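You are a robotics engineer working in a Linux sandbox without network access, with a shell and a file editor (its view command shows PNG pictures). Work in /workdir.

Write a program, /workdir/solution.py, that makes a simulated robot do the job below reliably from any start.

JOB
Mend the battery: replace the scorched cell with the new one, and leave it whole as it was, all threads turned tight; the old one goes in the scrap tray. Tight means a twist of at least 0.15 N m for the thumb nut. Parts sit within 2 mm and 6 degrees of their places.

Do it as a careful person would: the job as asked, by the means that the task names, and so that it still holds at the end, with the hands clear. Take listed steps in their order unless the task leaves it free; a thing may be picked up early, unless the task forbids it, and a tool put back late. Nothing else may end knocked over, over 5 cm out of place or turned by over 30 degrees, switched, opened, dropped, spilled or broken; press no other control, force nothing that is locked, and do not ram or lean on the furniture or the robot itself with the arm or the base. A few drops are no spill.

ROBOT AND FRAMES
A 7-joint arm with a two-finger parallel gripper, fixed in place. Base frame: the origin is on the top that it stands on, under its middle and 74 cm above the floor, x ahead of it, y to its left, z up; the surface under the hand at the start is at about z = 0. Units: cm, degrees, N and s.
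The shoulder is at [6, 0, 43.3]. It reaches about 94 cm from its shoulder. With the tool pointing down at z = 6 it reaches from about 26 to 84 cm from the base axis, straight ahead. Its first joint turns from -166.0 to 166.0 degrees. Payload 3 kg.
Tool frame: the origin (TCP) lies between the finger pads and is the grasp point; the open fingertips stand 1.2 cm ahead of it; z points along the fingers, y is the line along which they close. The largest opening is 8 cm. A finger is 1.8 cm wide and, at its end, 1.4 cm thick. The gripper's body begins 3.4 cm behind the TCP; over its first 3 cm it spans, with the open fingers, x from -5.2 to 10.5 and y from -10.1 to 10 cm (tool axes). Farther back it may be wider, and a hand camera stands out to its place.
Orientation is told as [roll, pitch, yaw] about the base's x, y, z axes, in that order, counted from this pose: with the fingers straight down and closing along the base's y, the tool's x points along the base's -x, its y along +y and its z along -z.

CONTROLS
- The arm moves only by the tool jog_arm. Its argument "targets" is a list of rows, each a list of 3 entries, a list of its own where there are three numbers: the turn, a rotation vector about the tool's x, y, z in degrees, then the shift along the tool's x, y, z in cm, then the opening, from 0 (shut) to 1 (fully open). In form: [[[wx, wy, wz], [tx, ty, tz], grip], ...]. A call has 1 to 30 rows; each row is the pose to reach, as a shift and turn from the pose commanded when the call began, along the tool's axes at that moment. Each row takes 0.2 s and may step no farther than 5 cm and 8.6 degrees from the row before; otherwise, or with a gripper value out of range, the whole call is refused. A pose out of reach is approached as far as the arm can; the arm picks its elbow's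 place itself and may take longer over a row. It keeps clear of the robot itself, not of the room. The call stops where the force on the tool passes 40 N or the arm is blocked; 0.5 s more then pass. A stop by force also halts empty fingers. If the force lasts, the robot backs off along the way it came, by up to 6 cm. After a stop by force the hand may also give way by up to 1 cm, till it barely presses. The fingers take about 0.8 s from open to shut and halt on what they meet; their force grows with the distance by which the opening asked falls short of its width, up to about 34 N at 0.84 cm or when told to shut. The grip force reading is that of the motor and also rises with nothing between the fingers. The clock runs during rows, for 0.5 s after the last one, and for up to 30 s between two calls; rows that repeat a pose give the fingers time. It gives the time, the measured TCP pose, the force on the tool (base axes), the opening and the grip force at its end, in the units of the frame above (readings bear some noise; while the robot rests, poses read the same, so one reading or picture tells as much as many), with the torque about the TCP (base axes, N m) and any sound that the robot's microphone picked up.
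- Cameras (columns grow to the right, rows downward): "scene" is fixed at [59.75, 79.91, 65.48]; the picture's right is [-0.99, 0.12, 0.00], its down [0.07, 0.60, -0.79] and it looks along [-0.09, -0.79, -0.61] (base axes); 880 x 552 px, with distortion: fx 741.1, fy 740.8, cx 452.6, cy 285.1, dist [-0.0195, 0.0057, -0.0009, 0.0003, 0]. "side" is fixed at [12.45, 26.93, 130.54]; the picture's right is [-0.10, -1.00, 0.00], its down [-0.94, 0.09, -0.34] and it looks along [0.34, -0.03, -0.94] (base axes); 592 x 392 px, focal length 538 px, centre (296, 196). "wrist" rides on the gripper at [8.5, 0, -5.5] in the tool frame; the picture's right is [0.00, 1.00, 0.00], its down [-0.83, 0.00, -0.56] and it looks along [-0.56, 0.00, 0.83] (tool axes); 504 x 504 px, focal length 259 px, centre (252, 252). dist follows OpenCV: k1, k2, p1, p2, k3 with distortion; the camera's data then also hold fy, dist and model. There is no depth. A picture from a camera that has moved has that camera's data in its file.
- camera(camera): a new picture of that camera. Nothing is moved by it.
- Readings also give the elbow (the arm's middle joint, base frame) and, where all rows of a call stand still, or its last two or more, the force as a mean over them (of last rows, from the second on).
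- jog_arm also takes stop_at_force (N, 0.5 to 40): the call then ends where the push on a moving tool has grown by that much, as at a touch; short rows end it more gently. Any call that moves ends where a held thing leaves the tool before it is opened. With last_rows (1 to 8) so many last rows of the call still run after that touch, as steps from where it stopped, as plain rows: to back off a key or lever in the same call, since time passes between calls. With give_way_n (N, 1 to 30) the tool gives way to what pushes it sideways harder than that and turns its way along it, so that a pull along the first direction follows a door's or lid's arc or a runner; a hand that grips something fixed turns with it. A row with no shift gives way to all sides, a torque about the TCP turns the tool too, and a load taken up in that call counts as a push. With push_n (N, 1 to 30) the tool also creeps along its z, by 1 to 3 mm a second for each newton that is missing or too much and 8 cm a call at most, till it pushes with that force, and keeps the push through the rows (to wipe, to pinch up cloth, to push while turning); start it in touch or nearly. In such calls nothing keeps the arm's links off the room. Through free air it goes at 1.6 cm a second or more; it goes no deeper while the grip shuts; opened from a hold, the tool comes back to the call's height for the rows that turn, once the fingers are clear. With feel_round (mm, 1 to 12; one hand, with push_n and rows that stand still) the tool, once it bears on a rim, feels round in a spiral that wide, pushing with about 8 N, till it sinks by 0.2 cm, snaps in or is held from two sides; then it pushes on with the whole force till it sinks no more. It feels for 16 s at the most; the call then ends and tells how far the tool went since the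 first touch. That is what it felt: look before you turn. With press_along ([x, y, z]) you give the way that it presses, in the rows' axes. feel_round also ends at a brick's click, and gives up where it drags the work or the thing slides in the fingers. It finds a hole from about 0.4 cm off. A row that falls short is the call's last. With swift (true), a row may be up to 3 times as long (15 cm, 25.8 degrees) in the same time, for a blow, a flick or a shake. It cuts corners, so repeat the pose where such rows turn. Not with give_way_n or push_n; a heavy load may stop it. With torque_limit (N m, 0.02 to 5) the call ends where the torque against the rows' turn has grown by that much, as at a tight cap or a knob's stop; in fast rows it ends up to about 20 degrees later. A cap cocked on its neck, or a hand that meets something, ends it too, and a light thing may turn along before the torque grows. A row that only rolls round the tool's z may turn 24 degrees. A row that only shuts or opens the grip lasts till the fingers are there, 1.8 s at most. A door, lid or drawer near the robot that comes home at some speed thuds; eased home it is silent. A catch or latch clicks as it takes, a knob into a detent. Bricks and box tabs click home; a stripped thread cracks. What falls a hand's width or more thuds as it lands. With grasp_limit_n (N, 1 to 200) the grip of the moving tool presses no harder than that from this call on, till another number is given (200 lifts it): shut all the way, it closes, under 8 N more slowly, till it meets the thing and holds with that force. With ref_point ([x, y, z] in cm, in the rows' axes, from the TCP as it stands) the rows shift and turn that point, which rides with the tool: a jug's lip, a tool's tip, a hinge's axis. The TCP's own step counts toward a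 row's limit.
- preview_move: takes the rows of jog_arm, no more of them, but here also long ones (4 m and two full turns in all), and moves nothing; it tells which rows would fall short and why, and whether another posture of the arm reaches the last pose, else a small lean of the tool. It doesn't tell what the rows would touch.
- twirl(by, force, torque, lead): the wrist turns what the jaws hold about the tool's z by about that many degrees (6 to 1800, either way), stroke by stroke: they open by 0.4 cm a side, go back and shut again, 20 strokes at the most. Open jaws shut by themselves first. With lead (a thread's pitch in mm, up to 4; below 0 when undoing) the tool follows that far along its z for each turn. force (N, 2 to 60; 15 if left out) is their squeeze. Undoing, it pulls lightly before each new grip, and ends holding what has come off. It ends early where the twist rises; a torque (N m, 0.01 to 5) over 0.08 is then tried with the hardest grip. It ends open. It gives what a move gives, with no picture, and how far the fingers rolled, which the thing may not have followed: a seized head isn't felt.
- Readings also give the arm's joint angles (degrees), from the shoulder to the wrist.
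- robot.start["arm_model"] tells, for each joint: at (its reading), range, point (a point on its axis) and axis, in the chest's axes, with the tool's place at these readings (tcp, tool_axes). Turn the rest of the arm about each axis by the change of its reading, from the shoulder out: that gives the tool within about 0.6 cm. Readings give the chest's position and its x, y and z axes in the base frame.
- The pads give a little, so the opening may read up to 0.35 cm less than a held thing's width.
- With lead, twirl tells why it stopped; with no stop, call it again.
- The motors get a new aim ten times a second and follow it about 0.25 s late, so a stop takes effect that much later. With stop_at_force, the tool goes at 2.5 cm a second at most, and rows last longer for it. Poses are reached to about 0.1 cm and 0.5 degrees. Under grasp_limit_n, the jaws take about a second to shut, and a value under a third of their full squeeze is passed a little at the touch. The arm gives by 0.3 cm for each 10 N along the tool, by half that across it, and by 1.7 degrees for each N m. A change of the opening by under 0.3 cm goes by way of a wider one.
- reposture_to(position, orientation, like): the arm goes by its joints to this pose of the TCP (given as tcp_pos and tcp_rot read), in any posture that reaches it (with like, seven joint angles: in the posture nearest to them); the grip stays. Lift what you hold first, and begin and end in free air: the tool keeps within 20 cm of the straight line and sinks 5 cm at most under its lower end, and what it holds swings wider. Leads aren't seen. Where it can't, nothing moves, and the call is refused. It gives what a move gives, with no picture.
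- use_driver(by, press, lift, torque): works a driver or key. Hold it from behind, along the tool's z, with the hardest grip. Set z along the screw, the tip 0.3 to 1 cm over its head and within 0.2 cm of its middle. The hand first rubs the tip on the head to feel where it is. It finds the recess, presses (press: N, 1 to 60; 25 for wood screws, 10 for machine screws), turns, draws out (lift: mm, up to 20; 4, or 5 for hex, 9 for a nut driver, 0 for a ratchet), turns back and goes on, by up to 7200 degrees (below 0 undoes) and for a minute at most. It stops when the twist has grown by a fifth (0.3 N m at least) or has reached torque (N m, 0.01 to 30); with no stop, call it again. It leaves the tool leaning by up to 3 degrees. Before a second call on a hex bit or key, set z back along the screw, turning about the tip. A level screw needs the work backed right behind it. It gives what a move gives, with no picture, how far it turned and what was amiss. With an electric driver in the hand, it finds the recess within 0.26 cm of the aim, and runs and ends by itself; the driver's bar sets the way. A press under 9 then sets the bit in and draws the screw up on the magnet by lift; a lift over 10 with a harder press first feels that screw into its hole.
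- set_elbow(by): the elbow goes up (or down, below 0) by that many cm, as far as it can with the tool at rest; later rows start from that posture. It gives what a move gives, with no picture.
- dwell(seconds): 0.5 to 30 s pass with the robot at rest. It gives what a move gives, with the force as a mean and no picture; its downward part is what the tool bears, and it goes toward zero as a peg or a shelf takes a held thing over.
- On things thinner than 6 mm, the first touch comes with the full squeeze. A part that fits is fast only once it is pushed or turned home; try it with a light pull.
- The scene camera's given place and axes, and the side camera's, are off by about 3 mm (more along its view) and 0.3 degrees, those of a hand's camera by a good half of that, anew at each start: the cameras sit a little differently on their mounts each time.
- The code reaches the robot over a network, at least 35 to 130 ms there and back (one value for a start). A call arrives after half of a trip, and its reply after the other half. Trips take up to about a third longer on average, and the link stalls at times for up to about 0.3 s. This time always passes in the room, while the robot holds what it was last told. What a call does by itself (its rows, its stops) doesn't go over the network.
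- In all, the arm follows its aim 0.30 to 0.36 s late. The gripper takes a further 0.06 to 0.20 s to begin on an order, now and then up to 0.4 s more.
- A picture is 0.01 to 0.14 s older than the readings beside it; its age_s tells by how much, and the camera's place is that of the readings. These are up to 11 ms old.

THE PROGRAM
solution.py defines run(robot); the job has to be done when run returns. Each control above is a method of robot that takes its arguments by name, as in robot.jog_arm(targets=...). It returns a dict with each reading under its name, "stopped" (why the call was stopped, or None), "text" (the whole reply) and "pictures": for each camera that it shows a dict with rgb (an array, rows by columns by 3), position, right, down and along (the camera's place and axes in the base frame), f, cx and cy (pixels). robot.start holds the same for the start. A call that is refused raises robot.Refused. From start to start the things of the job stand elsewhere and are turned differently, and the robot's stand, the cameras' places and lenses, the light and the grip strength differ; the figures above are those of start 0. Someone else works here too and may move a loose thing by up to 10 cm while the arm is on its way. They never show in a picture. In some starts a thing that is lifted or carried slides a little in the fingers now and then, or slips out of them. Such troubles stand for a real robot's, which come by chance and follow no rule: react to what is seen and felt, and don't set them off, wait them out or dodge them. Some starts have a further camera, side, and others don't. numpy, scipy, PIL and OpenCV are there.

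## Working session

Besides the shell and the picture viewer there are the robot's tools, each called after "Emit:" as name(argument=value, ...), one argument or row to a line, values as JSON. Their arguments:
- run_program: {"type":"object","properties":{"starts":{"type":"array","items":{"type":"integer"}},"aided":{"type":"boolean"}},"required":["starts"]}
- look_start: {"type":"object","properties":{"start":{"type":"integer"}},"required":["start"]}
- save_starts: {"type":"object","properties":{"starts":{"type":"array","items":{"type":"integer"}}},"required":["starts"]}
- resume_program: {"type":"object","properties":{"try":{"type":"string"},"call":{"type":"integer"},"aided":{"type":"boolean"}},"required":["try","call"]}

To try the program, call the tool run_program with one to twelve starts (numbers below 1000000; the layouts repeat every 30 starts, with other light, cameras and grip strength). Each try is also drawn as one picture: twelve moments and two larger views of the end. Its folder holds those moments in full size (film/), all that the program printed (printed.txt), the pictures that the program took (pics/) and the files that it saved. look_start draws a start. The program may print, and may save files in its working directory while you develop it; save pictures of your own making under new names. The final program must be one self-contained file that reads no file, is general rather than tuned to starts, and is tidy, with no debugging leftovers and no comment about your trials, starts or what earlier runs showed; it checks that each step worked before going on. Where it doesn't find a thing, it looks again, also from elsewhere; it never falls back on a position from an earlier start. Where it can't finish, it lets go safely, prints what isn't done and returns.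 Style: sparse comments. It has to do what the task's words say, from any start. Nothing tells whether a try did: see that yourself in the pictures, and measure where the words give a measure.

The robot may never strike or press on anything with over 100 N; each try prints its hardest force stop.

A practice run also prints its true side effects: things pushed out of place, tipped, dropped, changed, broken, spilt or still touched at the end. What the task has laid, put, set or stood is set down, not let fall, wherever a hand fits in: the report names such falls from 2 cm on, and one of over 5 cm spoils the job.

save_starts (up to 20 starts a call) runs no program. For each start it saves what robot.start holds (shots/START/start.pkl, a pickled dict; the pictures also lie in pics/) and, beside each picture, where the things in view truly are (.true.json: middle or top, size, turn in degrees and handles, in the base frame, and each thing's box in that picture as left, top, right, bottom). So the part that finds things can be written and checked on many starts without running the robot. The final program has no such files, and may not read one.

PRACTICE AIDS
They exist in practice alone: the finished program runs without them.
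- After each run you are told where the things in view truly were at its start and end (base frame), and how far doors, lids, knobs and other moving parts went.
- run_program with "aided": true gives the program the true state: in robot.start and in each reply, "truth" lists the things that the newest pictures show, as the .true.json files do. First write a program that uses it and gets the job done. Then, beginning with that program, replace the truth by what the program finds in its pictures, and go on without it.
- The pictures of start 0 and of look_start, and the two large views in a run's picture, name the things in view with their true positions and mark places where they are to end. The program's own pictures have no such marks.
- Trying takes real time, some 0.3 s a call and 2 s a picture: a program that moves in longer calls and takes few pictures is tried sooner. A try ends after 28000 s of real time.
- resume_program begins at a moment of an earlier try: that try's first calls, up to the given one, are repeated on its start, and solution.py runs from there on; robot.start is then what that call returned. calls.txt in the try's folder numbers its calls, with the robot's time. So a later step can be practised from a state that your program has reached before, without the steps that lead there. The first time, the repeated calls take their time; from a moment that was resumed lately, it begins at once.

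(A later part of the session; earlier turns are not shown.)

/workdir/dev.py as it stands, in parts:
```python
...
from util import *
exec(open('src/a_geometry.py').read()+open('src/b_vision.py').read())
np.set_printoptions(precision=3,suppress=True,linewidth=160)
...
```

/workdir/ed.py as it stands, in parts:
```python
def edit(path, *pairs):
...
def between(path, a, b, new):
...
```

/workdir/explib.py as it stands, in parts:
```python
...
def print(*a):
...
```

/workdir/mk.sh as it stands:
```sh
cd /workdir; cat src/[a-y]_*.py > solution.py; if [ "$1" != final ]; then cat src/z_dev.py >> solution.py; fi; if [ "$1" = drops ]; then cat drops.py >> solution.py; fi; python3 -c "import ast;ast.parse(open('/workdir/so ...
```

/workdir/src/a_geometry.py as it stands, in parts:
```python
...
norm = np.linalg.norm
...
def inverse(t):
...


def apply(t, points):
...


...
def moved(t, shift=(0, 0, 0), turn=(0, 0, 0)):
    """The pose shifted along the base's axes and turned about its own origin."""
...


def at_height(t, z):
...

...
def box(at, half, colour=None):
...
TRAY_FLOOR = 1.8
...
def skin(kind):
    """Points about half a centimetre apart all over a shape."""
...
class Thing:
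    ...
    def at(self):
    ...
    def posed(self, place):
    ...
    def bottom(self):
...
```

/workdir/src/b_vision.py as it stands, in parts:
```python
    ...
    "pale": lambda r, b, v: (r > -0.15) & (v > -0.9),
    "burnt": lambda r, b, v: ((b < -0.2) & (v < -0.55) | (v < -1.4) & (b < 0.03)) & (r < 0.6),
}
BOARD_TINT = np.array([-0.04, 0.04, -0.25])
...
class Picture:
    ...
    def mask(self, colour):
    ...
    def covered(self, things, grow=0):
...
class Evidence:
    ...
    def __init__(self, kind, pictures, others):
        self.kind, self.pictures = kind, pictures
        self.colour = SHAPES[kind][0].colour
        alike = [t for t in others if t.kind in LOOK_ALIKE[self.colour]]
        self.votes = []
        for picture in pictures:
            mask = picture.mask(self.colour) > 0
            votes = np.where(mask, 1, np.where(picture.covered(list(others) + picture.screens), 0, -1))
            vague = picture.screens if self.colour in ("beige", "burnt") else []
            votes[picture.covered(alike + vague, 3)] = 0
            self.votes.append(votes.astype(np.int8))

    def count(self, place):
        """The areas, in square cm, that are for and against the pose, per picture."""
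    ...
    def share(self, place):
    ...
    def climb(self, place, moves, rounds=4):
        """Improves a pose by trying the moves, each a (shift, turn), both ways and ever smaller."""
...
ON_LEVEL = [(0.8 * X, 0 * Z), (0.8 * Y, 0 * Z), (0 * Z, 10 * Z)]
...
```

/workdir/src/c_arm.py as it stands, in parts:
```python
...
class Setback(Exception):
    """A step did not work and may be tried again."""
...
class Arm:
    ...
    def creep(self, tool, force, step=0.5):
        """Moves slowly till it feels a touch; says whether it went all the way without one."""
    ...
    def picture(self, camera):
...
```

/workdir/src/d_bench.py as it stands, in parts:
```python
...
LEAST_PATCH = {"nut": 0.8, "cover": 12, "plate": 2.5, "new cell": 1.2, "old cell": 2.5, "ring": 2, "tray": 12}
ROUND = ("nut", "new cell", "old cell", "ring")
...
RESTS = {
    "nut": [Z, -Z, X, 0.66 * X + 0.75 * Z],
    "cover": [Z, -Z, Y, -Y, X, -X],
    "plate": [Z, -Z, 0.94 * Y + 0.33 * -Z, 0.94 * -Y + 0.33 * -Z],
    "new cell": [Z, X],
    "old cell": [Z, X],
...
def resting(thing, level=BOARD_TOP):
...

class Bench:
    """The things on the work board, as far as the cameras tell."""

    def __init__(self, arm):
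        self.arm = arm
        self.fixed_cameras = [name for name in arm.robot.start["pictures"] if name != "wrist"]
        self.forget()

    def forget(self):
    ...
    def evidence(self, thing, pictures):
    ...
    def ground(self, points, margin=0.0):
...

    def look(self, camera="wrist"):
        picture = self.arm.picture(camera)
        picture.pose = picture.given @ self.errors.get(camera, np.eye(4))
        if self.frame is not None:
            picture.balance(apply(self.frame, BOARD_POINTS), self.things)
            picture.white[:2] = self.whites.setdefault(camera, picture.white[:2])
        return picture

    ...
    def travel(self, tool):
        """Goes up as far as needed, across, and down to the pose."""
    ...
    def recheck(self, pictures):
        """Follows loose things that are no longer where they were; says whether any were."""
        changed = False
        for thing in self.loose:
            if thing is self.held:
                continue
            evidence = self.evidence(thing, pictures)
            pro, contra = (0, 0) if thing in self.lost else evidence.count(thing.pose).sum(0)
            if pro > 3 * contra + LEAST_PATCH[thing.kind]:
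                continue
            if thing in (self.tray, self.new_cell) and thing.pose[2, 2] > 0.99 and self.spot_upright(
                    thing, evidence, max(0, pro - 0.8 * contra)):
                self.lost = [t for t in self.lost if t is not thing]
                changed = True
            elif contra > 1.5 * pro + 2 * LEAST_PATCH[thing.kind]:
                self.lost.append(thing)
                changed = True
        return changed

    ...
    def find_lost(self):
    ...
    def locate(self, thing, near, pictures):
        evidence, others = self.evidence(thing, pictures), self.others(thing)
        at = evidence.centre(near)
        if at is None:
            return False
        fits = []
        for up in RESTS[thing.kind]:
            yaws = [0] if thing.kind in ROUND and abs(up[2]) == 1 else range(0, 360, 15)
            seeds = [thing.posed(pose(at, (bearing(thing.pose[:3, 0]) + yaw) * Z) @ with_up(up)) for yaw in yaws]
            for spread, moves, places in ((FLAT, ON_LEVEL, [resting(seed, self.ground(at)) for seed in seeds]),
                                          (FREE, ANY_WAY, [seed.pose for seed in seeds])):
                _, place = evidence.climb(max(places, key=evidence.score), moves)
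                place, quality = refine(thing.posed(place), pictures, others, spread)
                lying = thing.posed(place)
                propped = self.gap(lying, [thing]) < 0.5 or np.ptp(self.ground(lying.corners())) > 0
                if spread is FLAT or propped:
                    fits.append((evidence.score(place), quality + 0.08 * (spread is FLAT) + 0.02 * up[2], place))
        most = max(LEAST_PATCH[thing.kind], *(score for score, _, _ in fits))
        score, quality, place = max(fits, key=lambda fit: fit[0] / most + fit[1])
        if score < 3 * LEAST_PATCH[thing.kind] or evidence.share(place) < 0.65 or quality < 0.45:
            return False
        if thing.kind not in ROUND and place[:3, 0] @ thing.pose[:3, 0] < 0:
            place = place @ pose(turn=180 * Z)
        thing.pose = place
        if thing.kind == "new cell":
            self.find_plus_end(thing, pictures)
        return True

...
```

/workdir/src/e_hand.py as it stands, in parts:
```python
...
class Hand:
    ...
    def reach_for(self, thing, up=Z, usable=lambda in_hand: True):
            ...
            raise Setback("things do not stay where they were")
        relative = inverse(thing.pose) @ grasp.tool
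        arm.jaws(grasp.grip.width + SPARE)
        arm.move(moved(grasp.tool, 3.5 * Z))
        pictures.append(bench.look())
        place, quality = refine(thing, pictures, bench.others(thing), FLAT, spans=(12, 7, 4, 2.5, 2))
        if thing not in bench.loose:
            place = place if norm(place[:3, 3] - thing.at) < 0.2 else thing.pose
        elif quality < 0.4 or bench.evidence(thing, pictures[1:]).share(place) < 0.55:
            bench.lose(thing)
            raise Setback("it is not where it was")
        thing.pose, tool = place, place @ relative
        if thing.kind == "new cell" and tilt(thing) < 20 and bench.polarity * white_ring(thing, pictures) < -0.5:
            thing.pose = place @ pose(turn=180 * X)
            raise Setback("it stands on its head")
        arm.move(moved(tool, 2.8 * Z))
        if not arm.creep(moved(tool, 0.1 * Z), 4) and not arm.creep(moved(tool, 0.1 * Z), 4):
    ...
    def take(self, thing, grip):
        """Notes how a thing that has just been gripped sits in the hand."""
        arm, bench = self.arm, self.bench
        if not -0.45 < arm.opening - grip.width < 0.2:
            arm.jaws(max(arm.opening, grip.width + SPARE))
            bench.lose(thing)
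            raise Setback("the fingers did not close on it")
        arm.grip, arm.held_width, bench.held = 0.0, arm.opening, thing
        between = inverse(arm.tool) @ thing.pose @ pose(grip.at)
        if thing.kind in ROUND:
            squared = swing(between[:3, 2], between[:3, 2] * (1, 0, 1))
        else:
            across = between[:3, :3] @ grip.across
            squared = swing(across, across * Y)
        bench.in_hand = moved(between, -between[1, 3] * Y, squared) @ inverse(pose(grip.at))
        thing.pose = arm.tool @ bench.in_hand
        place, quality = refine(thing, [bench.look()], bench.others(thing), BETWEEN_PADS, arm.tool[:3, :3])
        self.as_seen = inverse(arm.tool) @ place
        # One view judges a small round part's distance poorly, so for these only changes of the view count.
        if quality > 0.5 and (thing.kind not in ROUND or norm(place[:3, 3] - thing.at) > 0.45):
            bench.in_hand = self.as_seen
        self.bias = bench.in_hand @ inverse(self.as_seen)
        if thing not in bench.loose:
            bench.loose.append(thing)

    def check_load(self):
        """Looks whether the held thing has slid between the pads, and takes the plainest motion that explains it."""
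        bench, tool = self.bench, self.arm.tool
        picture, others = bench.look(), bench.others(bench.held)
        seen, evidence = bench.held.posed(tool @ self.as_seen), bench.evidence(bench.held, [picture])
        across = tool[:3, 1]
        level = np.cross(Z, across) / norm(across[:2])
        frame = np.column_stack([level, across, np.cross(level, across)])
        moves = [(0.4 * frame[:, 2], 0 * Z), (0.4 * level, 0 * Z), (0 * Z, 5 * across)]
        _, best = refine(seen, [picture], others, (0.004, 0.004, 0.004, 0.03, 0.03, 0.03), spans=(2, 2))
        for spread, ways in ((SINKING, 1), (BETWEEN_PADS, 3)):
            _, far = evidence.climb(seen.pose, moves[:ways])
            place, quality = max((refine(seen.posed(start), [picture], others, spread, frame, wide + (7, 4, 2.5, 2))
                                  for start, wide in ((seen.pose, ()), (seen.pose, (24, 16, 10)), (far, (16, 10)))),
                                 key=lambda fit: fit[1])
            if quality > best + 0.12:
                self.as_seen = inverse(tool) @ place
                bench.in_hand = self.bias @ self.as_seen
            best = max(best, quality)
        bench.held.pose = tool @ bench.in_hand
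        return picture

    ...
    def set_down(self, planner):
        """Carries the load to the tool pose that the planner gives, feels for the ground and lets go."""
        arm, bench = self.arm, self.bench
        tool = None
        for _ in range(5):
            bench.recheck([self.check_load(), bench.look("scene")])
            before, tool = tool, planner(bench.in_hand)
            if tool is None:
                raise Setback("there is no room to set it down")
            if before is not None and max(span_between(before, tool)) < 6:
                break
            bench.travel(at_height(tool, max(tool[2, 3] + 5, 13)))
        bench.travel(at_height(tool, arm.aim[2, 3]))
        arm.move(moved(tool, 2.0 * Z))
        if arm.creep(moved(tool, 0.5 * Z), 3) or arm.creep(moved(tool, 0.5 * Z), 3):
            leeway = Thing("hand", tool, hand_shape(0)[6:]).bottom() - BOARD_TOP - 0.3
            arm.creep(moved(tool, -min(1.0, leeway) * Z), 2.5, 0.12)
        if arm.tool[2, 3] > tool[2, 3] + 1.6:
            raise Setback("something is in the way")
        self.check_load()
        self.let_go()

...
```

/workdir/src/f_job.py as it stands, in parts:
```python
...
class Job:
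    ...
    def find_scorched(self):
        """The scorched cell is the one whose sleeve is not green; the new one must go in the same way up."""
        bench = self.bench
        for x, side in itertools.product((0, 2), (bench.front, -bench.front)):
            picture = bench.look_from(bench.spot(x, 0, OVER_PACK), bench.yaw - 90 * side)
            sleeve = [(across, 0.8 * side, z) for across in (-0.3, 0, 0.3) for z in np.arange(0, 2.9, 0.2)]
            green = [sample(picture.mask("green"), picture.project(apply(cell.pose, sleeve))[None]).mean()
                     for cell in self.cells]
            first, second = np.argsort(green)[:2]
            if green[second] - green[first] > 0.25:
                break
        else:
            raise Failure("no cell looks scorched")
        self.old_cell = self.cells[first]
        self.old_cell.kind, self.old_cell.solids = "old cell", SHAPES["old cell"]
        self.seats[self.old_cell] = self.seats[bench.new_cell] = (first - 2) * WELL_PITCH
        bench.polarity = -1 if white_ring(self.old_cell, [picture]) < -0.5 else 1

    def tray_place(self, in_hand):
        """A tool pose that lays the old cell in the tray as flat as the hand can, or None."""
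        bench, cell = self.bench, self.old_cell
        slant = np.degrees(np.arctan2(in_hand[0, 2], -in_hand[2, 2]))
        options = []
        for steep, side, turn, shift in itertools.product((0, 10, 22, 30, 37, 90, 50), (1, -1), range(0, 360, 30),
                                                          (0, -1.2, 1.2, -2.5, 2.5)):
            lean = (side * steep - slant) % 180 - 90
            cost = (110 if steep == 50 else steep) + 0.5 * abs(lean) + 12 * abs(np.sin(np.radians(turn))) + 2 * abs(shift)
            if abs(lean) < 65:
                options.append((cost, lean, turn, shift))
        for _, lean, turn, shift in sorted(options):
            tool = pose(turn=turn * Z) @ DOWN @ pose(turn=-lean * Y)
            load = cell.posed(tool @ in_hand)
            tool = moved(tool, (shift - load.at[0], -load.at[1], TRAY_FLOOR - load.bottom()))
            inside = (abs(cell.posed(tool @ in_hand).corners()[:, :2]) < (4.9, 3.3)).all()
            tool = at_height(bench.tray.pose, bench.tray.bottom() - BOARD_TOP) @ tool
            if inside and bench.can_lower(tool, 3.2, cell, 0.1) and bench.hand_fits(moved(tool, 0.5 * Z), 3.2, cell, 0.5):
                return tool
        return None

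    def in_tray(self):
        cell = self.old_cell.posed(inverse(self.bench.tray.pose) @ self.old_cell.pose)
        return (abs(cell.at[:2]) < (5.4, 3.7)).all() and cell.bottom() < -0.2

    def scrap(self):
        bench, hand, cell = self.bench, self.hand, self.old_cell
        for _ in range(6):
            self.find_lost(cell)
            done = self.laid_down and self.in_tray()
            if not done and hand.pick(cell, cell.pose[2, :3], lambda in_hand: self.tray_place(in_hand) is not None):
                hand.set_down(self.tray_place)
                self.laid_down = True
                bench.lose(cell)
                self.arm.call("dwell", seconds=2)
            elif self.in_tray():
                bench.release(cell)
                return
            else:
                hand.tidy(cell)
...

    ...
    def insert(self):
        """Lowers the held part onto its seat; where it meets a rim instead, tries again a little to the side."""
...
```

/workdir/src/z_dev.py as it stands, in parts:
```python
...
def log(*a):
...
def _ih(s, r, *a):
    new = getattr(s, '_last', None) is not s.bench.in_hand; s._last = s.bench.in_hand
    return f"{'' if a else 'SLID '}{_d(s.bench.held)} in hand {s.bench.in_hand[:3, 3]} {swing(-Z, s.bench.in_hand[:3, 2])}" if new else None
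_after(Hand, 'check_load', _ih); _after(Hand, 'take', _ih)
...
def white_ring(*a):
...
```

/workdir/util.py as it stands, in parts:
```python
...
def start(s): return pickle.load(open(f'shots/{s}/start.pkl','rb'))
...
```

View /workdir/view/a.png

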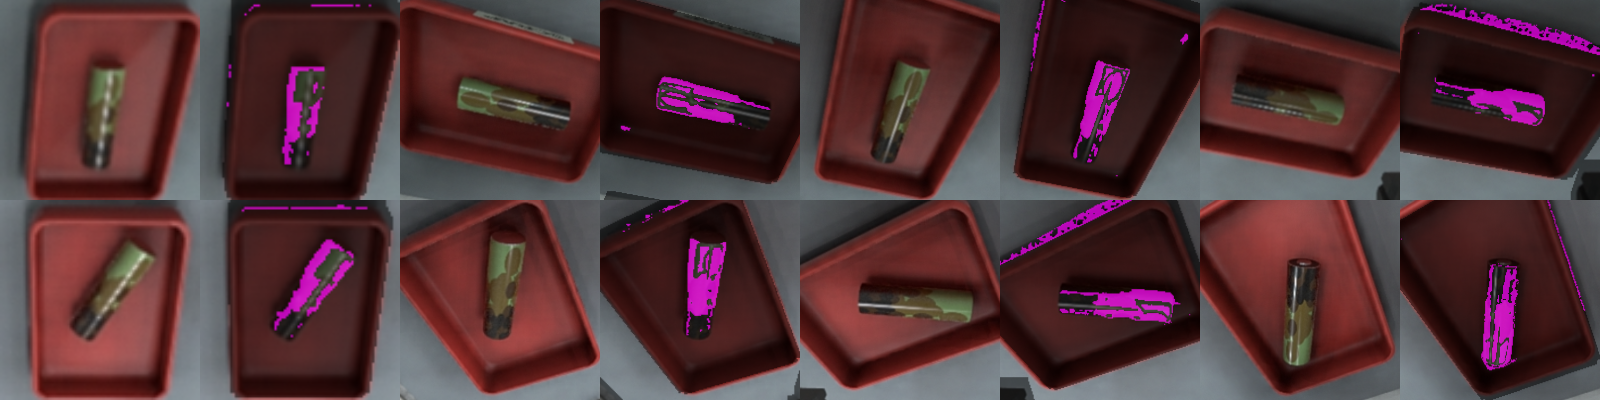

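```bash
cd /workdir && python3 - <<'E'
from ed import *
edit('src/b_vision.py',
'''    "burnt": lambda r, b, v: ((b < -0.2) & (v < -0.55) | (v < -1.4) & (b < 0.03)) & (r < 0.6),
''', '''    "burnt": lambda r, b, v: (r < 0.6) & ((b < -0.2) & (v < -0.55) | (b < -0.12) & (r < -0.12) | (b < 0.03) & (v < -1.4)),
    "not red": lambda r, b, v: r < 0.33,
''',
'''            mask = picture.mask(self.colour) > 0
''', '''            mask = picture.mask(self.colour) > 0
            if kind == "old cell":
                mask |= picture.covered(floors) & (picture.mask("not red") > 0)
''',
'''        self.votes = []
''', '''        floors = [Thing("floor", t.pose, [box((0, 0, -0.4), (5.5, 3.7, 0.5))]) for t in others if t.kind == "tray"]
        self.votes = []
''')
edit('src/d_bench.py',
'''    def look(self, camera''', '''    def in_tray(self, point):
        return (abs(apply(inverse(self.tray.pose), point)[:2]) < (5.4, 3.7)).all()

    def look(self, camera''',
'''        fits = []
        for up in RESTS''', '''        fits, level = [], self.ground(at)
        if thing is not self.tray and self.tray not in self.lost and self.in_tray(at):
            level = TRAY_FLOOR
        for up in RESTS''',
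'resting(seed, self.ground(at))', 'resting(seed, level)',
'''evidence.share(place) < 0.65 or quality < 0.45:''', '''evidence.share(place) < 0.65 or quality < least_quality(thing):''',
'''class Bench:''', '''def least_quality(thing):
    """The share of its edges that must show for a fit to count; the charred cell shows few."""
    return 0.28 if thing.kind == "old cell" else 0.45


class Bench:''',
'''            if pro > 3 * contra + LEAST_PATCH[thing.kind]:
                continue
''', '''            if thing is self.tray and pro > contra:
                score, place = evidence.climb(thing.pose, ON_LEVEL)
                if score > 1.04 * (pro - 0.8 * contra) + 8:
                    thing.pose, changed = place, True
                    pro, contra = evidence.count(place).sum(0)
            if pro > 3 * contra + LEAST_PATCH[thing.kind]:
                continue
''')
edit('src/e_hand.py', 'elif quality < 0.4 or', 'elif quality < least_quality(thing) or',
'''        self.as_seen = inverse(arm.tool) @ place
        # One view judges a small round part's distance poorly, so for these only changes of the view count.
        if quality > 0.5 and (thing.kind not in ROUND or norm(place[:3, 3] - thing.at) > 0.45):
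''', '''        if quality < 0.6 or thing.kind == "old cell":
            place = thing.pose
        self.as_seen = inverse(arm.tool) @ place
        # One view judges a small round part's distance poorly, so for these only changes of the view count.
        if thing.kind not in ROUND or norm(place[:3, 3] - thing.at) > 0.45:
''',
'if quality > best + 0.12:', 'if quality > max(best + 0.12, 0.58):')
between('src/e_hand.py', '''        tool = None
        for _ in range(5):''', '''        if arm.creep(moved(tool, 0.5 * Z), 3) or''', '''        tool, planned, heights = None, None, []
        for _ in range(10):
            changed = bench.recheck([self.check_load(), bench.look("scene")])
            if tool is None or changed or abs(apply(planned - bench.in_hand, skin(bench.held.kind))).max() > 0.4:
                planned, tool = bench.in_hand, planner(bench.in_hand)
                if tool is None:
                    raise Setback("there is no room to set it down")
                heights = [max(tool[2, 3] + 5, 13), tool[2, 3] + 2.5]
            if not heights:
                break
            bench.travel(at_height(tool, heights.pop(0)))
        else:
            raise Setback("things do not stay where they were")
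''')
f='src/f_job.py'
edit(f, '''        bench.polarity = -1 if white_ring(self.old_cell, [picture]) < -0.5 else 1
''', '''        votes = [white_ring(cell, [picture]) * (-1) ** abs(i - first) for i, cell in enumerate(self.cells) if i != first]
        bench.polarity = -1 if sum(votes) < -1 else 1
''',
'''the new one must go in the same way up."""''', '''the others alternate, which tells its way up."""''',
'''        slant = np''', '''        if bench.tray in bench.lost:
            return None
        slant = np''',
'''        cell = self.old_cell.posed(inverse(self.bench.tray.pose) @ self.old_cell.pose)
        return (abs(cell.at[:2]) < (5.4, 3.7)).all() and cell.bottom() < -0.2
''', '''        return self.bench.in_tray(self.old_cell.at) and self.old_cell.bottom() < self.bench.tray.at[2] - 0.2
''',
'''            self.find_lost(cell)
            done =''', '''            self.find_lost(cell)
            if bench.recheck([bench.look(), bench.look("scene")]):
                self.find_lost(cell)
            done =''')
edit('src/z_dev.py', '''    new = getattr(s, '_last', None) is not s.bench.in_hand; s._last = s.bench.in_hand
''', '''    new = bool(a) or abs(apply(s._last - s.bench.in_hand, skin(s.bench.held.kind))).max() > 0.2
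    if new: s._last = s.bench.in_hand
''')
E
python3 - <<'E'
import sys; sys.path.insert(0,'/workdir')
from util import *
import os; os.chdir('/workdir')
print({s:start(s)['tcp_pos'][:2] for s in range(19,30)})
import json,collections
# carry moves per kind, for the drop plan
cnt=collections.Counter(); L=[l for l in open('runs/017_start18/log.txt')]; R=[json.loads(l) for l in open('runs/017_start18/replies.txt')]; kind=None
for l in L:
    if '# take' in l: kind=l.split('take ')[1].split(' [')[0]
    if l[0].isdigit():
        n,k,d=R[int(l.split()[0])]
        if n=='jog_arm' and len(k)==1 and len(k['targets'])>=6 and k['targets'][0][2]==0: cnt[kind]+=1; print(kind,cnt[kind],len(k['targets']),l.split()[1].split('/')[-3:],d['tcp_pos'])
E
```

```text
{19: [45.84, 28.98], 20: [22.16, 38.35], 21: [48.7, -11.12], 22: [52.89, 9.66], 23: [33.56, 28.79], 24: [47.67, -9.02], 25: [49.92, -9.88], 26: [51.57, 7.33], 27: [16.4, 42.55], 28: [43.46, -21.55], 29: [46.81, 12.75]}
nut 1 7 ['set_down', 'travel', 'untwist'] [48.21, 27.88, 14.37]
nut 2 21 ['set_down', 'travel', 'move'] [41.94, 28.04, 14.31]
nut 3 8 ['set_down', 'travel', 'move'] [39.94, 27.94, 14.33]
nut 4 7 ['park', 'set_down', 'move'] [39.95, 27.93, 4.93]
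nut 5 7 ['set_down', 'travel', 'untwist'] [56.83, 36.71, 14.24]
nut 6 7 ['set_down', 'travel', 'move'] [63.44, 30.03, 14.29]
nut 7 7 ['park', 'set_down', 'move'] [63.18, 30.05, 4.85]
cover 1 10 ['set_down', 'travel', 'move'] [37.34, 33.67, 17.79]
plate 1 15 ['set_down', 'travel', 'move'] [65.33, 36.46, 13.72]
plate 2 7 ['park', 'set_down', 'move'] [65.46, 36.45, 4.89]
old cell 1 14 ['set_down', 'travel', 'move'] [43.27, 13.93, 18.68]
old cell 2 6 ['set_down', 'travel', 'move'] [43.31, 13.86, 13.07]
old cell 3 11 ['set_down', 'travel', 'move'] [41.96, 14.09, 13.05]
new cell 1 7 ['insert', 'travel', 'move'] [60.0, 50.37, 18.46]
new cell 2 12 ['insert', 'travel', 'move'] [52.67, 32.32, 18.47]
plate 3 8 ['insert', 'travel', 'move'] [65.54, 36.55, 14.73]
plate 4 15 ['insert', 'travel', 'move'] [52.69, 32.2, 14.9]
cover 2 8 ['insert', 'travel', 'move'] [37.16, 33.51, 18.61]
cover 3 10 ['insert', 'travel', 'move'] [52.63, 32.17, 18.62]
nut 8 8 ['insert', 'travel', 'move'] [39.98, 28.01, 14.6]
nut 9 7 ['insert', 'travel', 'move'] [48.4, 27.82, 14.66]
nut 10 8 ['insert', 'travel', 'move'] [63.31, 30.0, 14.64]
nut 11 13 ['insert', 'travel', 'move'] [57.19, 36.52, 14.88]
```

```bash
cd /workdir && cat > mkdrops.py <<'E'
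from util import *
def write(plan):
    open('drops.py','w').write('_DROPS.update(%r)\n' % {str(start(s)['tcp_pos'][:2]):p for s,p in plan.items()})
E
python3 -c "
from mkdrops import *
write({19:{('nut',2):.6,('new cell',2):.4},21:{('nut',2):.35,('old cell',1):.5},23:{('cover',1):.7,('new cell',1):.9},24:{('plate',1):.5,('nut',9):.5},
25:{('plate',1):.2,('old cell',1):.2},26:{('cover',1):.35,('new cell',2):.7},28:{('nut',2):.8,('nut',4):.7,('cover',3):.5},29:{('old cell',1):.0,('plate',4):.75}})"; bash mk.sh drops; tail -1 solution.py | cut -c1-200
```

```text
_DROPS.update({'[45.84, 28.98]': {('nut', 2): 0.6, ('new cell', 2): 0.4}, '[48.7, -11.12]': {('nut', 2): 0.35, ('old cell', 1): 0.5}, '[33.56, 28.79]': {('cover', 1): 0.7, ('new cell', 1): 0.9}, '[47.
```

Emit:
run_program(
  starts=[19,21,23,24,25,26,28,29],
  aided=true,
)

```text
start 19: the program ran to its end; ended at 1574 s after 567 calls; force stops 0; side effects: none; picture: runs/018_start19/film.png
truly, at the start (base frame, cm): new cell middle [43.6, 20.2, 4.7], turned 176.0 degrees; pack cover middle [52.7, 18.0, 7.0], turned -135.0 degrees; thumb nut middle [57.1, 22.4, 11.0], turned -135.0 degrees; thumb nut middle [48.3, 13.7, 11.0], turned -135.0 degrees; pack scrap top [41.0, -0.7, 1.8], turned -135.0 degrees; cell holder middle [52.7, 18.0, 6.3], turned -135.0 degrees; grey work board middle [52.7, 18.0, 1.4], turned -135.0 degrees; scrap tray middle [41.0, -0.7, 2.7], turned -135.0 degrees
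truly, at the end (base frame, cm): pack cover middle [52.8, 18.0, 7.0], turned -135.0 degrees; thumb nut middle [57.1, 22.4, 11.0], turned -97.0 degrees; thumb nut middle [48.2, 13.7, 11.0], turned 142.0 degrees; scorched cell middle [41.3, -0.4, 2.7], turned -13.0 degrees; pack scrap top [41.0, -0.7, 1.8], turned -135.0 degrees; cell holder middle [52.6, 18.0, 6.3], turned -135.0 degrees; grey work board middle [52.7, 18.0, 1.4], turned -135.0 degrees; leaflet middle [72.8, -1.0, 13.3], turned -135.0 degrees; scrap tray middle [41.0, -0.7, 2.7], turned -135.0 degrees
The battery is mended.

start 21: the program ran to its end; ended at 1107 s after 517 calls; force stops 21, the hardest at 40 N; side effects: pack burnt was dropped, not set down; picture: runs/018_start21/film.png
truly, at the start (base frame, cm): new cell middle [80.5, 28.1, 4.7], turned -144.0 degrees; pack cover middle [59.8, 18.0, 7.0], turned -135.0 degrees; thumb nut middle [64.1, 22.4, 11.0], turned -135.0 degrees; thumb nut middle [55.4, 13.6, 11.0], turned -135.0 degrees; pack scrap top [48.1, -0.7, 1.8], turned -135.0 degrees; scrap tray middle [48.1, -0.7, 2.7], turned -135.0 degrees; leaflet middle [79.8, -2.6, 13.3], turned -135.0 degrees; cell holder middle [59.8, 18.0, 6.3], turned -135.0 degrees; grey work board middle [59.8, 18.0, 1.4], turned -135.0 degrees
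truly, at the end (base frame, cm): battery cell middle [62.7, 21.1, 5.1], turned -135.0 degrees; battery cell middle [61.2, 19.5, 5.1], turned -135.0 degrees; new cell middle [80.5, 28.1, 4.7], turned -144.0 degrees; battery cell middle [58.2, 16.5, 5.1], turned -135.0 degrees; battery cell middle [56.7, 14.9, 5.1], turned -135.0 degrees; contact plate middle [47.1, 13.8, 2.1], turned -45.0 degrees; pack cover middle [58.4, 33.6, 4.6], turned -135.0 degrees; thumb nut middle [64.0, 30.8, 2.1], turned 131.0 degrees; thumb nut middle [51.4, 20.7, 2.1], turned 63.0 degrees; scorched cell middle [63.1, 10.8, 2.3], turned 37.0 degrees; pack scrap top [48.1, -0.7, 1.8], turned -135.0 degrees
Could not put the scorched cell in the scrap tray: the arm did not get to its place.
Could not put in the new cell: the arm did not get to its place.
Not done: put the scorched cell in the scrap tray; put in the new cell; put back the contact plate; put back the cover; screw the first thumb nut tight; screw the second thumb nut tight; check that the first thumb nut is still tight; check the cover and stand clear.

start 23: the program ran to its end; ended at 1035 s after 449 calls; force stops 0; side effects: none; picture: runs/018_start23/film.png
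truly, at the start (base frame, cm): new cell middle [57.3, 22.9, 4.7], turned -129.0 degrees; pack cover middle [49.1, 21.6, 7.0], turned -135.0 degrees; thumb nut middle [53.5, 26.0, 11.0], turned -135.0 degrees; thumb nut middle [44.8, 17.2, 11.0], turned -135.0 degrees; pack scrap top [37.5, 2.8, 1.8], turned -135.0 degrees; cell holder middle [49.1, 21.6, 6.3], turned -135.0 degrees; grey work board middle [49.1, 21.6, 1.4], turned -135.0 degrees; scrap tray middle [37.5, 2.8, 2.7], turned -135.0 degrees
truly, at the end (base frame, cm): new cell middle [57.3, 22.8, 4.7], turned -129.0 degrees; battery cell middle [46.1, 18.4, 5.1], turned -135.0 degrees; contact plate middle [49.1, 21.6, 9.0], turned -134.0 degrees; pack cover middle [53.9, 26.6, 8.4], turned -151.0 degrees; thumb nut middle [47.0, 32.1, 2.1], turned -53.0 degrees; thumb nut middle [40.3, 27.5, 2.1], turned -55.0 degrees; cell holder middle [49.1, 21.5, 6.3], turned -135.0 degrees; grey work board middle [49.1, 21.6, 1.4], turned -135.0 degrees; leaflet middle [68.6, 0.9, 13.3], turned -133.0 degrees
Could not take off the cover: the hand met something on its way down.
Not done: take off the cover; take off the contact plate; find the scorched cell; put the scorched cell in the scrap tray; put in the new cell; put back the contact plate; put back the cover; screw the first thumb nut tight; screw the second thumb nut tight; check that the first thumb nut is still tight; check the cover and stand clear.

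start 24: the program ran to its end; ended at 619 s after 172 calls; force stops 0; side effects: none; picture: runs/018_start24/film.png
truly, at the start (base frame, cm): new cell middle [58.1, 32.3, 4.7], turned 129.0 degrees; pack cover middle [49.1, 21.6, 7.0], turned -135.0 degrees; thumb nut middle [53.5, 26.0, 11.0], turned -135.0 degrees; thumb nut middle [44.8, 17.2, 11.0], turned -135.0 degrees; pack scrap top [37.5, 2.8, 1.8], turned -135.0 degrees; scrap tray middle [37.5, 2.8, 2.7], turned -135.0 degrees; leaflet middle [72.9, 4.4, 13.3], turned -135.0 degrees; cell holder middle [49.1, 21.6, 6.3], turned -135.0 degrees
truly, at the end (base frame, cm): battery cell middle [52.1, 24.6, 5.1], turned -135.0 degrees; battery cell middle [50.6, 23.1, 5.1], turned -135.0 degrees; new cell middle [58.1, 32.3, 4.7], turned 130.0 degrees; battery cell middle [47.6, 20.0, 5.1], turned -135.0 degrees; battery cell middle [46.1, 18.5, 5.1], turned -135.0 degrees; contact plate middle [55.7, 30.4, 2.6], turned 177.0 degrees; pack cover middle [53.0, 40.2, 4.6], turned -135.0 degrees; thumb nut middle [44.3, 31.8, 2.1], turned -53.0 degrees; thumb nut middle [41.3, 26.5, 2.1], turned -50.0 degrees; scorched cell middle [49.1, 21.5, 5.1], turned -135.0 degrees; pack scrap top [37.5, 2.8, 1.8], turned -135.0 degrees; cell holder middle [49.1, 21.5, 6.3], turned -135.0 degrees; grey work board middle [49.1, 21.6, 1.4], turned -135.0 degrees; leaflet middle [72.9, 4.4, 13.3], turned -135.0 degrees; scrap tray middle [37.5, 2.8, 2.7], turned -135.0 degrees
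Could not take off the contact plate: the hand cannot get at the plate.
Not done: take off the contact plate; find the scorched cell; put the scorched cell in the scrap tray; put in the new cell; put back the contact plate; put back the cover; screw the first thumb nut tight; screw the second thumb nut tight; check that the first thumb nut is still tight; check the cover and stand clear.

start 25: the program ran to its end; ended at 691 s after 260 calls; force stops 0; side effects: none; picture: runs/018_start25/film.png
truly, at the start (base frame, cm): new cell middle [66.3, 9.5, 4.7], turned 146.0 degrees; pack cover middle [56.2, 14.5, 7.0], turned -135.0 degrees; thumb nut middle [60.6, 18.9, 11.0], turned -135.0 degrees; thumb nut middle [51.8, 10.1, 11.0], turned -135.0 degrees; pack scrap top [44.5, -4.2, 1.8], turned -135.0 degrees; scrap tray middle [44.5, -4.2, 2.7], turned -135.0 degrees; leaflet middle [76.4, -6.0, 13.3], turned -135.0 degrees; cell holder middle [56.2, 14.5, 6.3], turned -135.0 degrees; grey work board middle [56.2, 14.5, 1.4], turned -135.0 degrees
truly, at the end (base frame, cm): battery cell middle [59.2, 17.5, 5.1], turned -135.0 degrees; battery cell middle [57.7, 16.0, 5.1], turned -135.0 degrees; new cell middle [66.3, 9.5, 4.7], turned 146.0 degrees; battery cell middle [54.6, 13.0, 5.1], turned -135.0 degrees; battery cell middle [53.1, 11.4, 5.1], turned -135.0 degrees; contact plate middle [50.7, 17.8, 2.4], turned -122.0 degrees; pack cover middle [54.9, 30.0, 4.6], turned -135.0 degrees; thumb nut middle [60.5, 27.2, 2.1], turned -47.0 degrees; thumb nut middle [46.0, 19.1, 2.1], turned -48.0 degrees; scorched cell middle [56.1, 14.5, 5.1], turned -135.0 degrees; pack scrap top [44.5, -4.2, 1.8], turned -135.0 degrees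; scrap tray middle [44.5, -4.2, 2.7], turned -135.0 degrees; leaflet middle [76.4, -6.0, 13.3], turned -135.0 degrees; cell holder middle [56.1, 14.5, 6.3], turned -135.0 degrees
Could not take off the contact plate: the plate was not found.
Not done: take off the contact plate; find the scorched cell; put the scorched cell in the scrap tray; put in the new cell; put back the contact plate; put back the cover; screw the first thumb nut tight; screw the second thumb nut tight; check that the first thumb nut is still tight; check the cover and stand clear.

start 26: the program ran to its end; ended at 695 s after 240 calls; force stops 1, the hardest at 42 N; side effects: none; picture: runs/018_start26/film.png
truly, at the start (base frame, cm): new cell middle [75.7, 35.4, 4.7], turned -71.0 degrees; pack cover middle [66.8, 25.1, 7.0], turned -135.0 degrees; thumb nut middle [71.2, 29.5, 11.0], turned -135.0 degrees; thumb nut middle [62.4, 20.7, 11.0], turned -135.0 degrees; pack scrap top [55.2, 6.4, 1.8], turned -135.0 degrees; scrap tray middle [55.2, 6.4, 2.7], turned -135.0 degrees; cell holder middle [66.8, 25.1, 6.3], turned -135.0 degrees; grey work board middle [66.8, 25.1, 1.4], turned -135.0 degrees; leaflet middle [86.6, 5.3, 13.3], turned -135.0 degrees
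truly, at the end (base frame, cm): battery cell middle [69.8, 28.1, 5.1], turned -136.0 degrees; battery cell middle [68.3, 26.6, 5.1], turned -136.0 degrees; new cell middle [75.7, 35.4, 4.7], turned -71.0 degrees; battery cell middle [65.2, 23.5, 5.1], turned -136.0 degrees; battery cell middle [63.7, 22.1, 5.1], turned -137.0 degrees; contact plate middle [66.7, 25.1, 9.0], turned -135.0 degrees; pack cover middle [58.3, 28.4, 8.8], turned 97.0 degrees; thumb nut middle [71.8, 17.3, 2.1], turned 130.0 degrees; thumb nut middle [54.0, 20.9, 2.1], turned 128.0 degrees; scorched cell middle [66.7, 25.1, 5.1], turned -136.0 degrees; pack scrap top [55.1, 6.4, 1.8], turned -135.0 degrees; cell holder middle [66.7, 25.1, 6.3], turned -135.0 degrees; grey work board middle [66.8, 25.1, 1.4], turned -135.0 degrees; leaflet middle [86.6, 5.3, 13.3], turned -135.0 degrees; scrap tray middle [55.1, 6.4, 2.7], turned -135.0 degrees
Could not take off the contact plate: the hand cannot get at the plate.
Not done: take off the contact plate; find the scorched cell; put the scorched cell in the scrap tray; put in the new cell; put back the contact plate; put back the cover; screw the first thumb nut tight; screw the second thumb nut tight; check that the first thumb nut is still tight; check the cover and stand clear.

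start 28: the program ran to its end; ended at 2173 s after 1023 calls; force stops 0; side effects: none; picture: runs/018_start28/film.png
truly, at the start (base frame, cm): new cell middle [63.1, 14.6, 4.7], turned 23.0 degrees; pack cover middle [56.2, 14.5, 7.0], turned -135.0 degrees; thumb nut middle [60.6, 18.9, 11.0], turned -135.0 degrees; thumb nut middle [51.8, 10.1, 11.0], turned -135.0 degrees; pack scrap top [44.5, -4.2, 1.8], turned -135.0 degrees; scrap tray middle [44.5, -4.2, 2.7], turned -135.0 degrees; leaflet middle [76.0, -5.3, 13.3], turned -135.0 degrees
truly, at the end (base frame, cm): pack cover middle [56.3, 14.5, 7.0], turned -135.0 degrees; thumb nut middle [60.5, 27.2, 2.1], turned -119.0 degrees; thumb nut middle [51.8, 10.1, 11.0], turned 49.0 degrees; scorched cell middle [44.1, -4.0, 2.7], turned 164.0 degrees; pack scrap top [44.5, -4.2, 1.8], turned -135.0 degrees; cell holder middle [56.2, 14.5, 6.3], turned -135.0 degrees; grey work board middle [56.2, 14.5, 1.4], turned -135.0 degrees; leaflet middle [76.0, -5.3, 13.3], turned -135.0 degrees; scrap tray middle [44.5, -4.2, 2.7], turned -135.0 degrees
Could not screw the second thumb nut tight: the nut does not stay in its place.
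Not done: screw the second thumb nut tight; check that the first thumb nut is still tight; check the cover and stand clear.

start 29: the program ran to its end; ended at 1526 s after 757 calls; force stops 0; side effects: pack burnt was dropped, not set down; picture: runs/018_start29/film.png
truly, at the start (base frame, cm): new cell middle [76.9, 25.7, 4.7], turned 132.0 degrees; pack cover middle [59.7, 18.0, 7.0], turned -135.0 degrees; thumb nut middle [64.1, 22.4, 11.0], turned -135.0 degrees; thumb nut middle [55.4, 13.7, 11.0], turned -135.0 degrees; pack scrap top [65.1, 9.0, 1.8], turned 39.0 degrees; cell holder middle [59.7, 18.0, 6.3], turned -135.0 degrees; grey work board middle [59.7, 18.0, 1.4], turned -135.0 degrees; scrap tray middle [65.1, 9.0, 2.7], turned 39.0 degrees; leaflet middle [79.5, -1.7, 13.3], turned -135.0 degrees
truly, at the end (base frame, cm): battery cell middle [62.7, 21.1, 5.1], turned -135.0 degrees; battery cell middle [61.2, 19.6, 5.1], turned -135.0 degrees; new cell middle [70.3, 24.4, 4.7], turned 124.0 degrees; battery cell middle [58.2, 16.5, 5.1], turned -135.0 degrees; battery cell middle [56.6, 15.0, 5.1], turned -135.0 degrees; contact plate middle [54.1, 3.9, 2.1], turned -45.0 degrees; pack cover middle [58.3, 33.7, 4.6], turned -135.0 degrees; thumb nut middle [64.0, 30.8, 2.1], turned 122.0 degrees; thumb nut middle [46.4, 17.3, 2.1], turned -48.0 degrees; scorched cell middle [59.7, 18.1, 5.1], turned -123.0 degrees; pack scrap top [65.1, 9.0, 1.8], turned 39.0 degrees; cell holder middle [59.7, 18.0, 6.3], turned -135.0 degrees; grey work board middle [59.7, 18.0, 1.4], turned -135.0 degrees; scrap tray middle [65.1, 9.0, 2.7], turned 39.0 degrees; leaflet middle [79.5, -1.7, 13.3], turned -135.0 degrees
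Could not put the scorched cell in the scrap tray: the old cell was not found.
Could not put in the new cell: the new cell does not stay in its place.
Not done: put the scorched cell in the scrap tray; put in the new cell; put back the contact plate; put back the cover; screw the first thumb nut tight; screw the second thumb nut tight; check that the first thumb nut is still tight; check the cover and stand clear.
```

```bash
cd /workdir && ls && wc -l src/*.py && cat mk.sh && cat ev.sh && ls runs | tail -30
```

```text
col.py
dev.py
drops.py
ed.py
ev.sh
explib.py
held.py
hv.py
jn.py
lg.sh
mk.sh
mkdrops.py
mv.py
pics
replay.py
runs
shots
solution.py
src
src_v1
src_v2
start0
t1.py
t2.py
t3.py
t4.py
t5.py
t6.py
t7.py
util.py
view
  196 src/a_geometry.py
  347 src/b_vision.py
  207 src/c_arm.py
  356 src/d_bench.py
  309 src/e_hand.py
  317 src/f_job.py
   76 src/z_dev.py
 1808 total
cd /workdir; cat src/[a-y]_*.py > solution.py; if [ "$1" != final ]; then cat src/z_dev.py >> solution.py; fi; if [ "$1" = drops ]; then cat drops.py >> solution.py; fi; python3 -c "import ast;ast.parse(open('/workdir/solution.py').read())"
for f in "$@"; do echo "== $f"; grep -n -E '!!|SLID|CHANGED|FOUND|NOTSEATED|repos|heard|out of reach.*joint' $f/log.txt | grep -v '^4[0-9]:.*CHANGED' | sed -e 's/ cpu.*//' -e 's/  */ /g' | cut -c1-${W:-170}; done
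012_start9
013_start5
014_start5
015_start0
015_start10
015_start11
015_start12
015_start13
015_start14
015_start15
015_start16
015_start17
015_start2
015_start4
015_start7
016_start13
017_start11
017_start13
017_start14
017_start15
017_start16
017_start18
018_start19
018_start21
018_start23
018_start24
018_start25
018_start26
018_start28
018_start29
```

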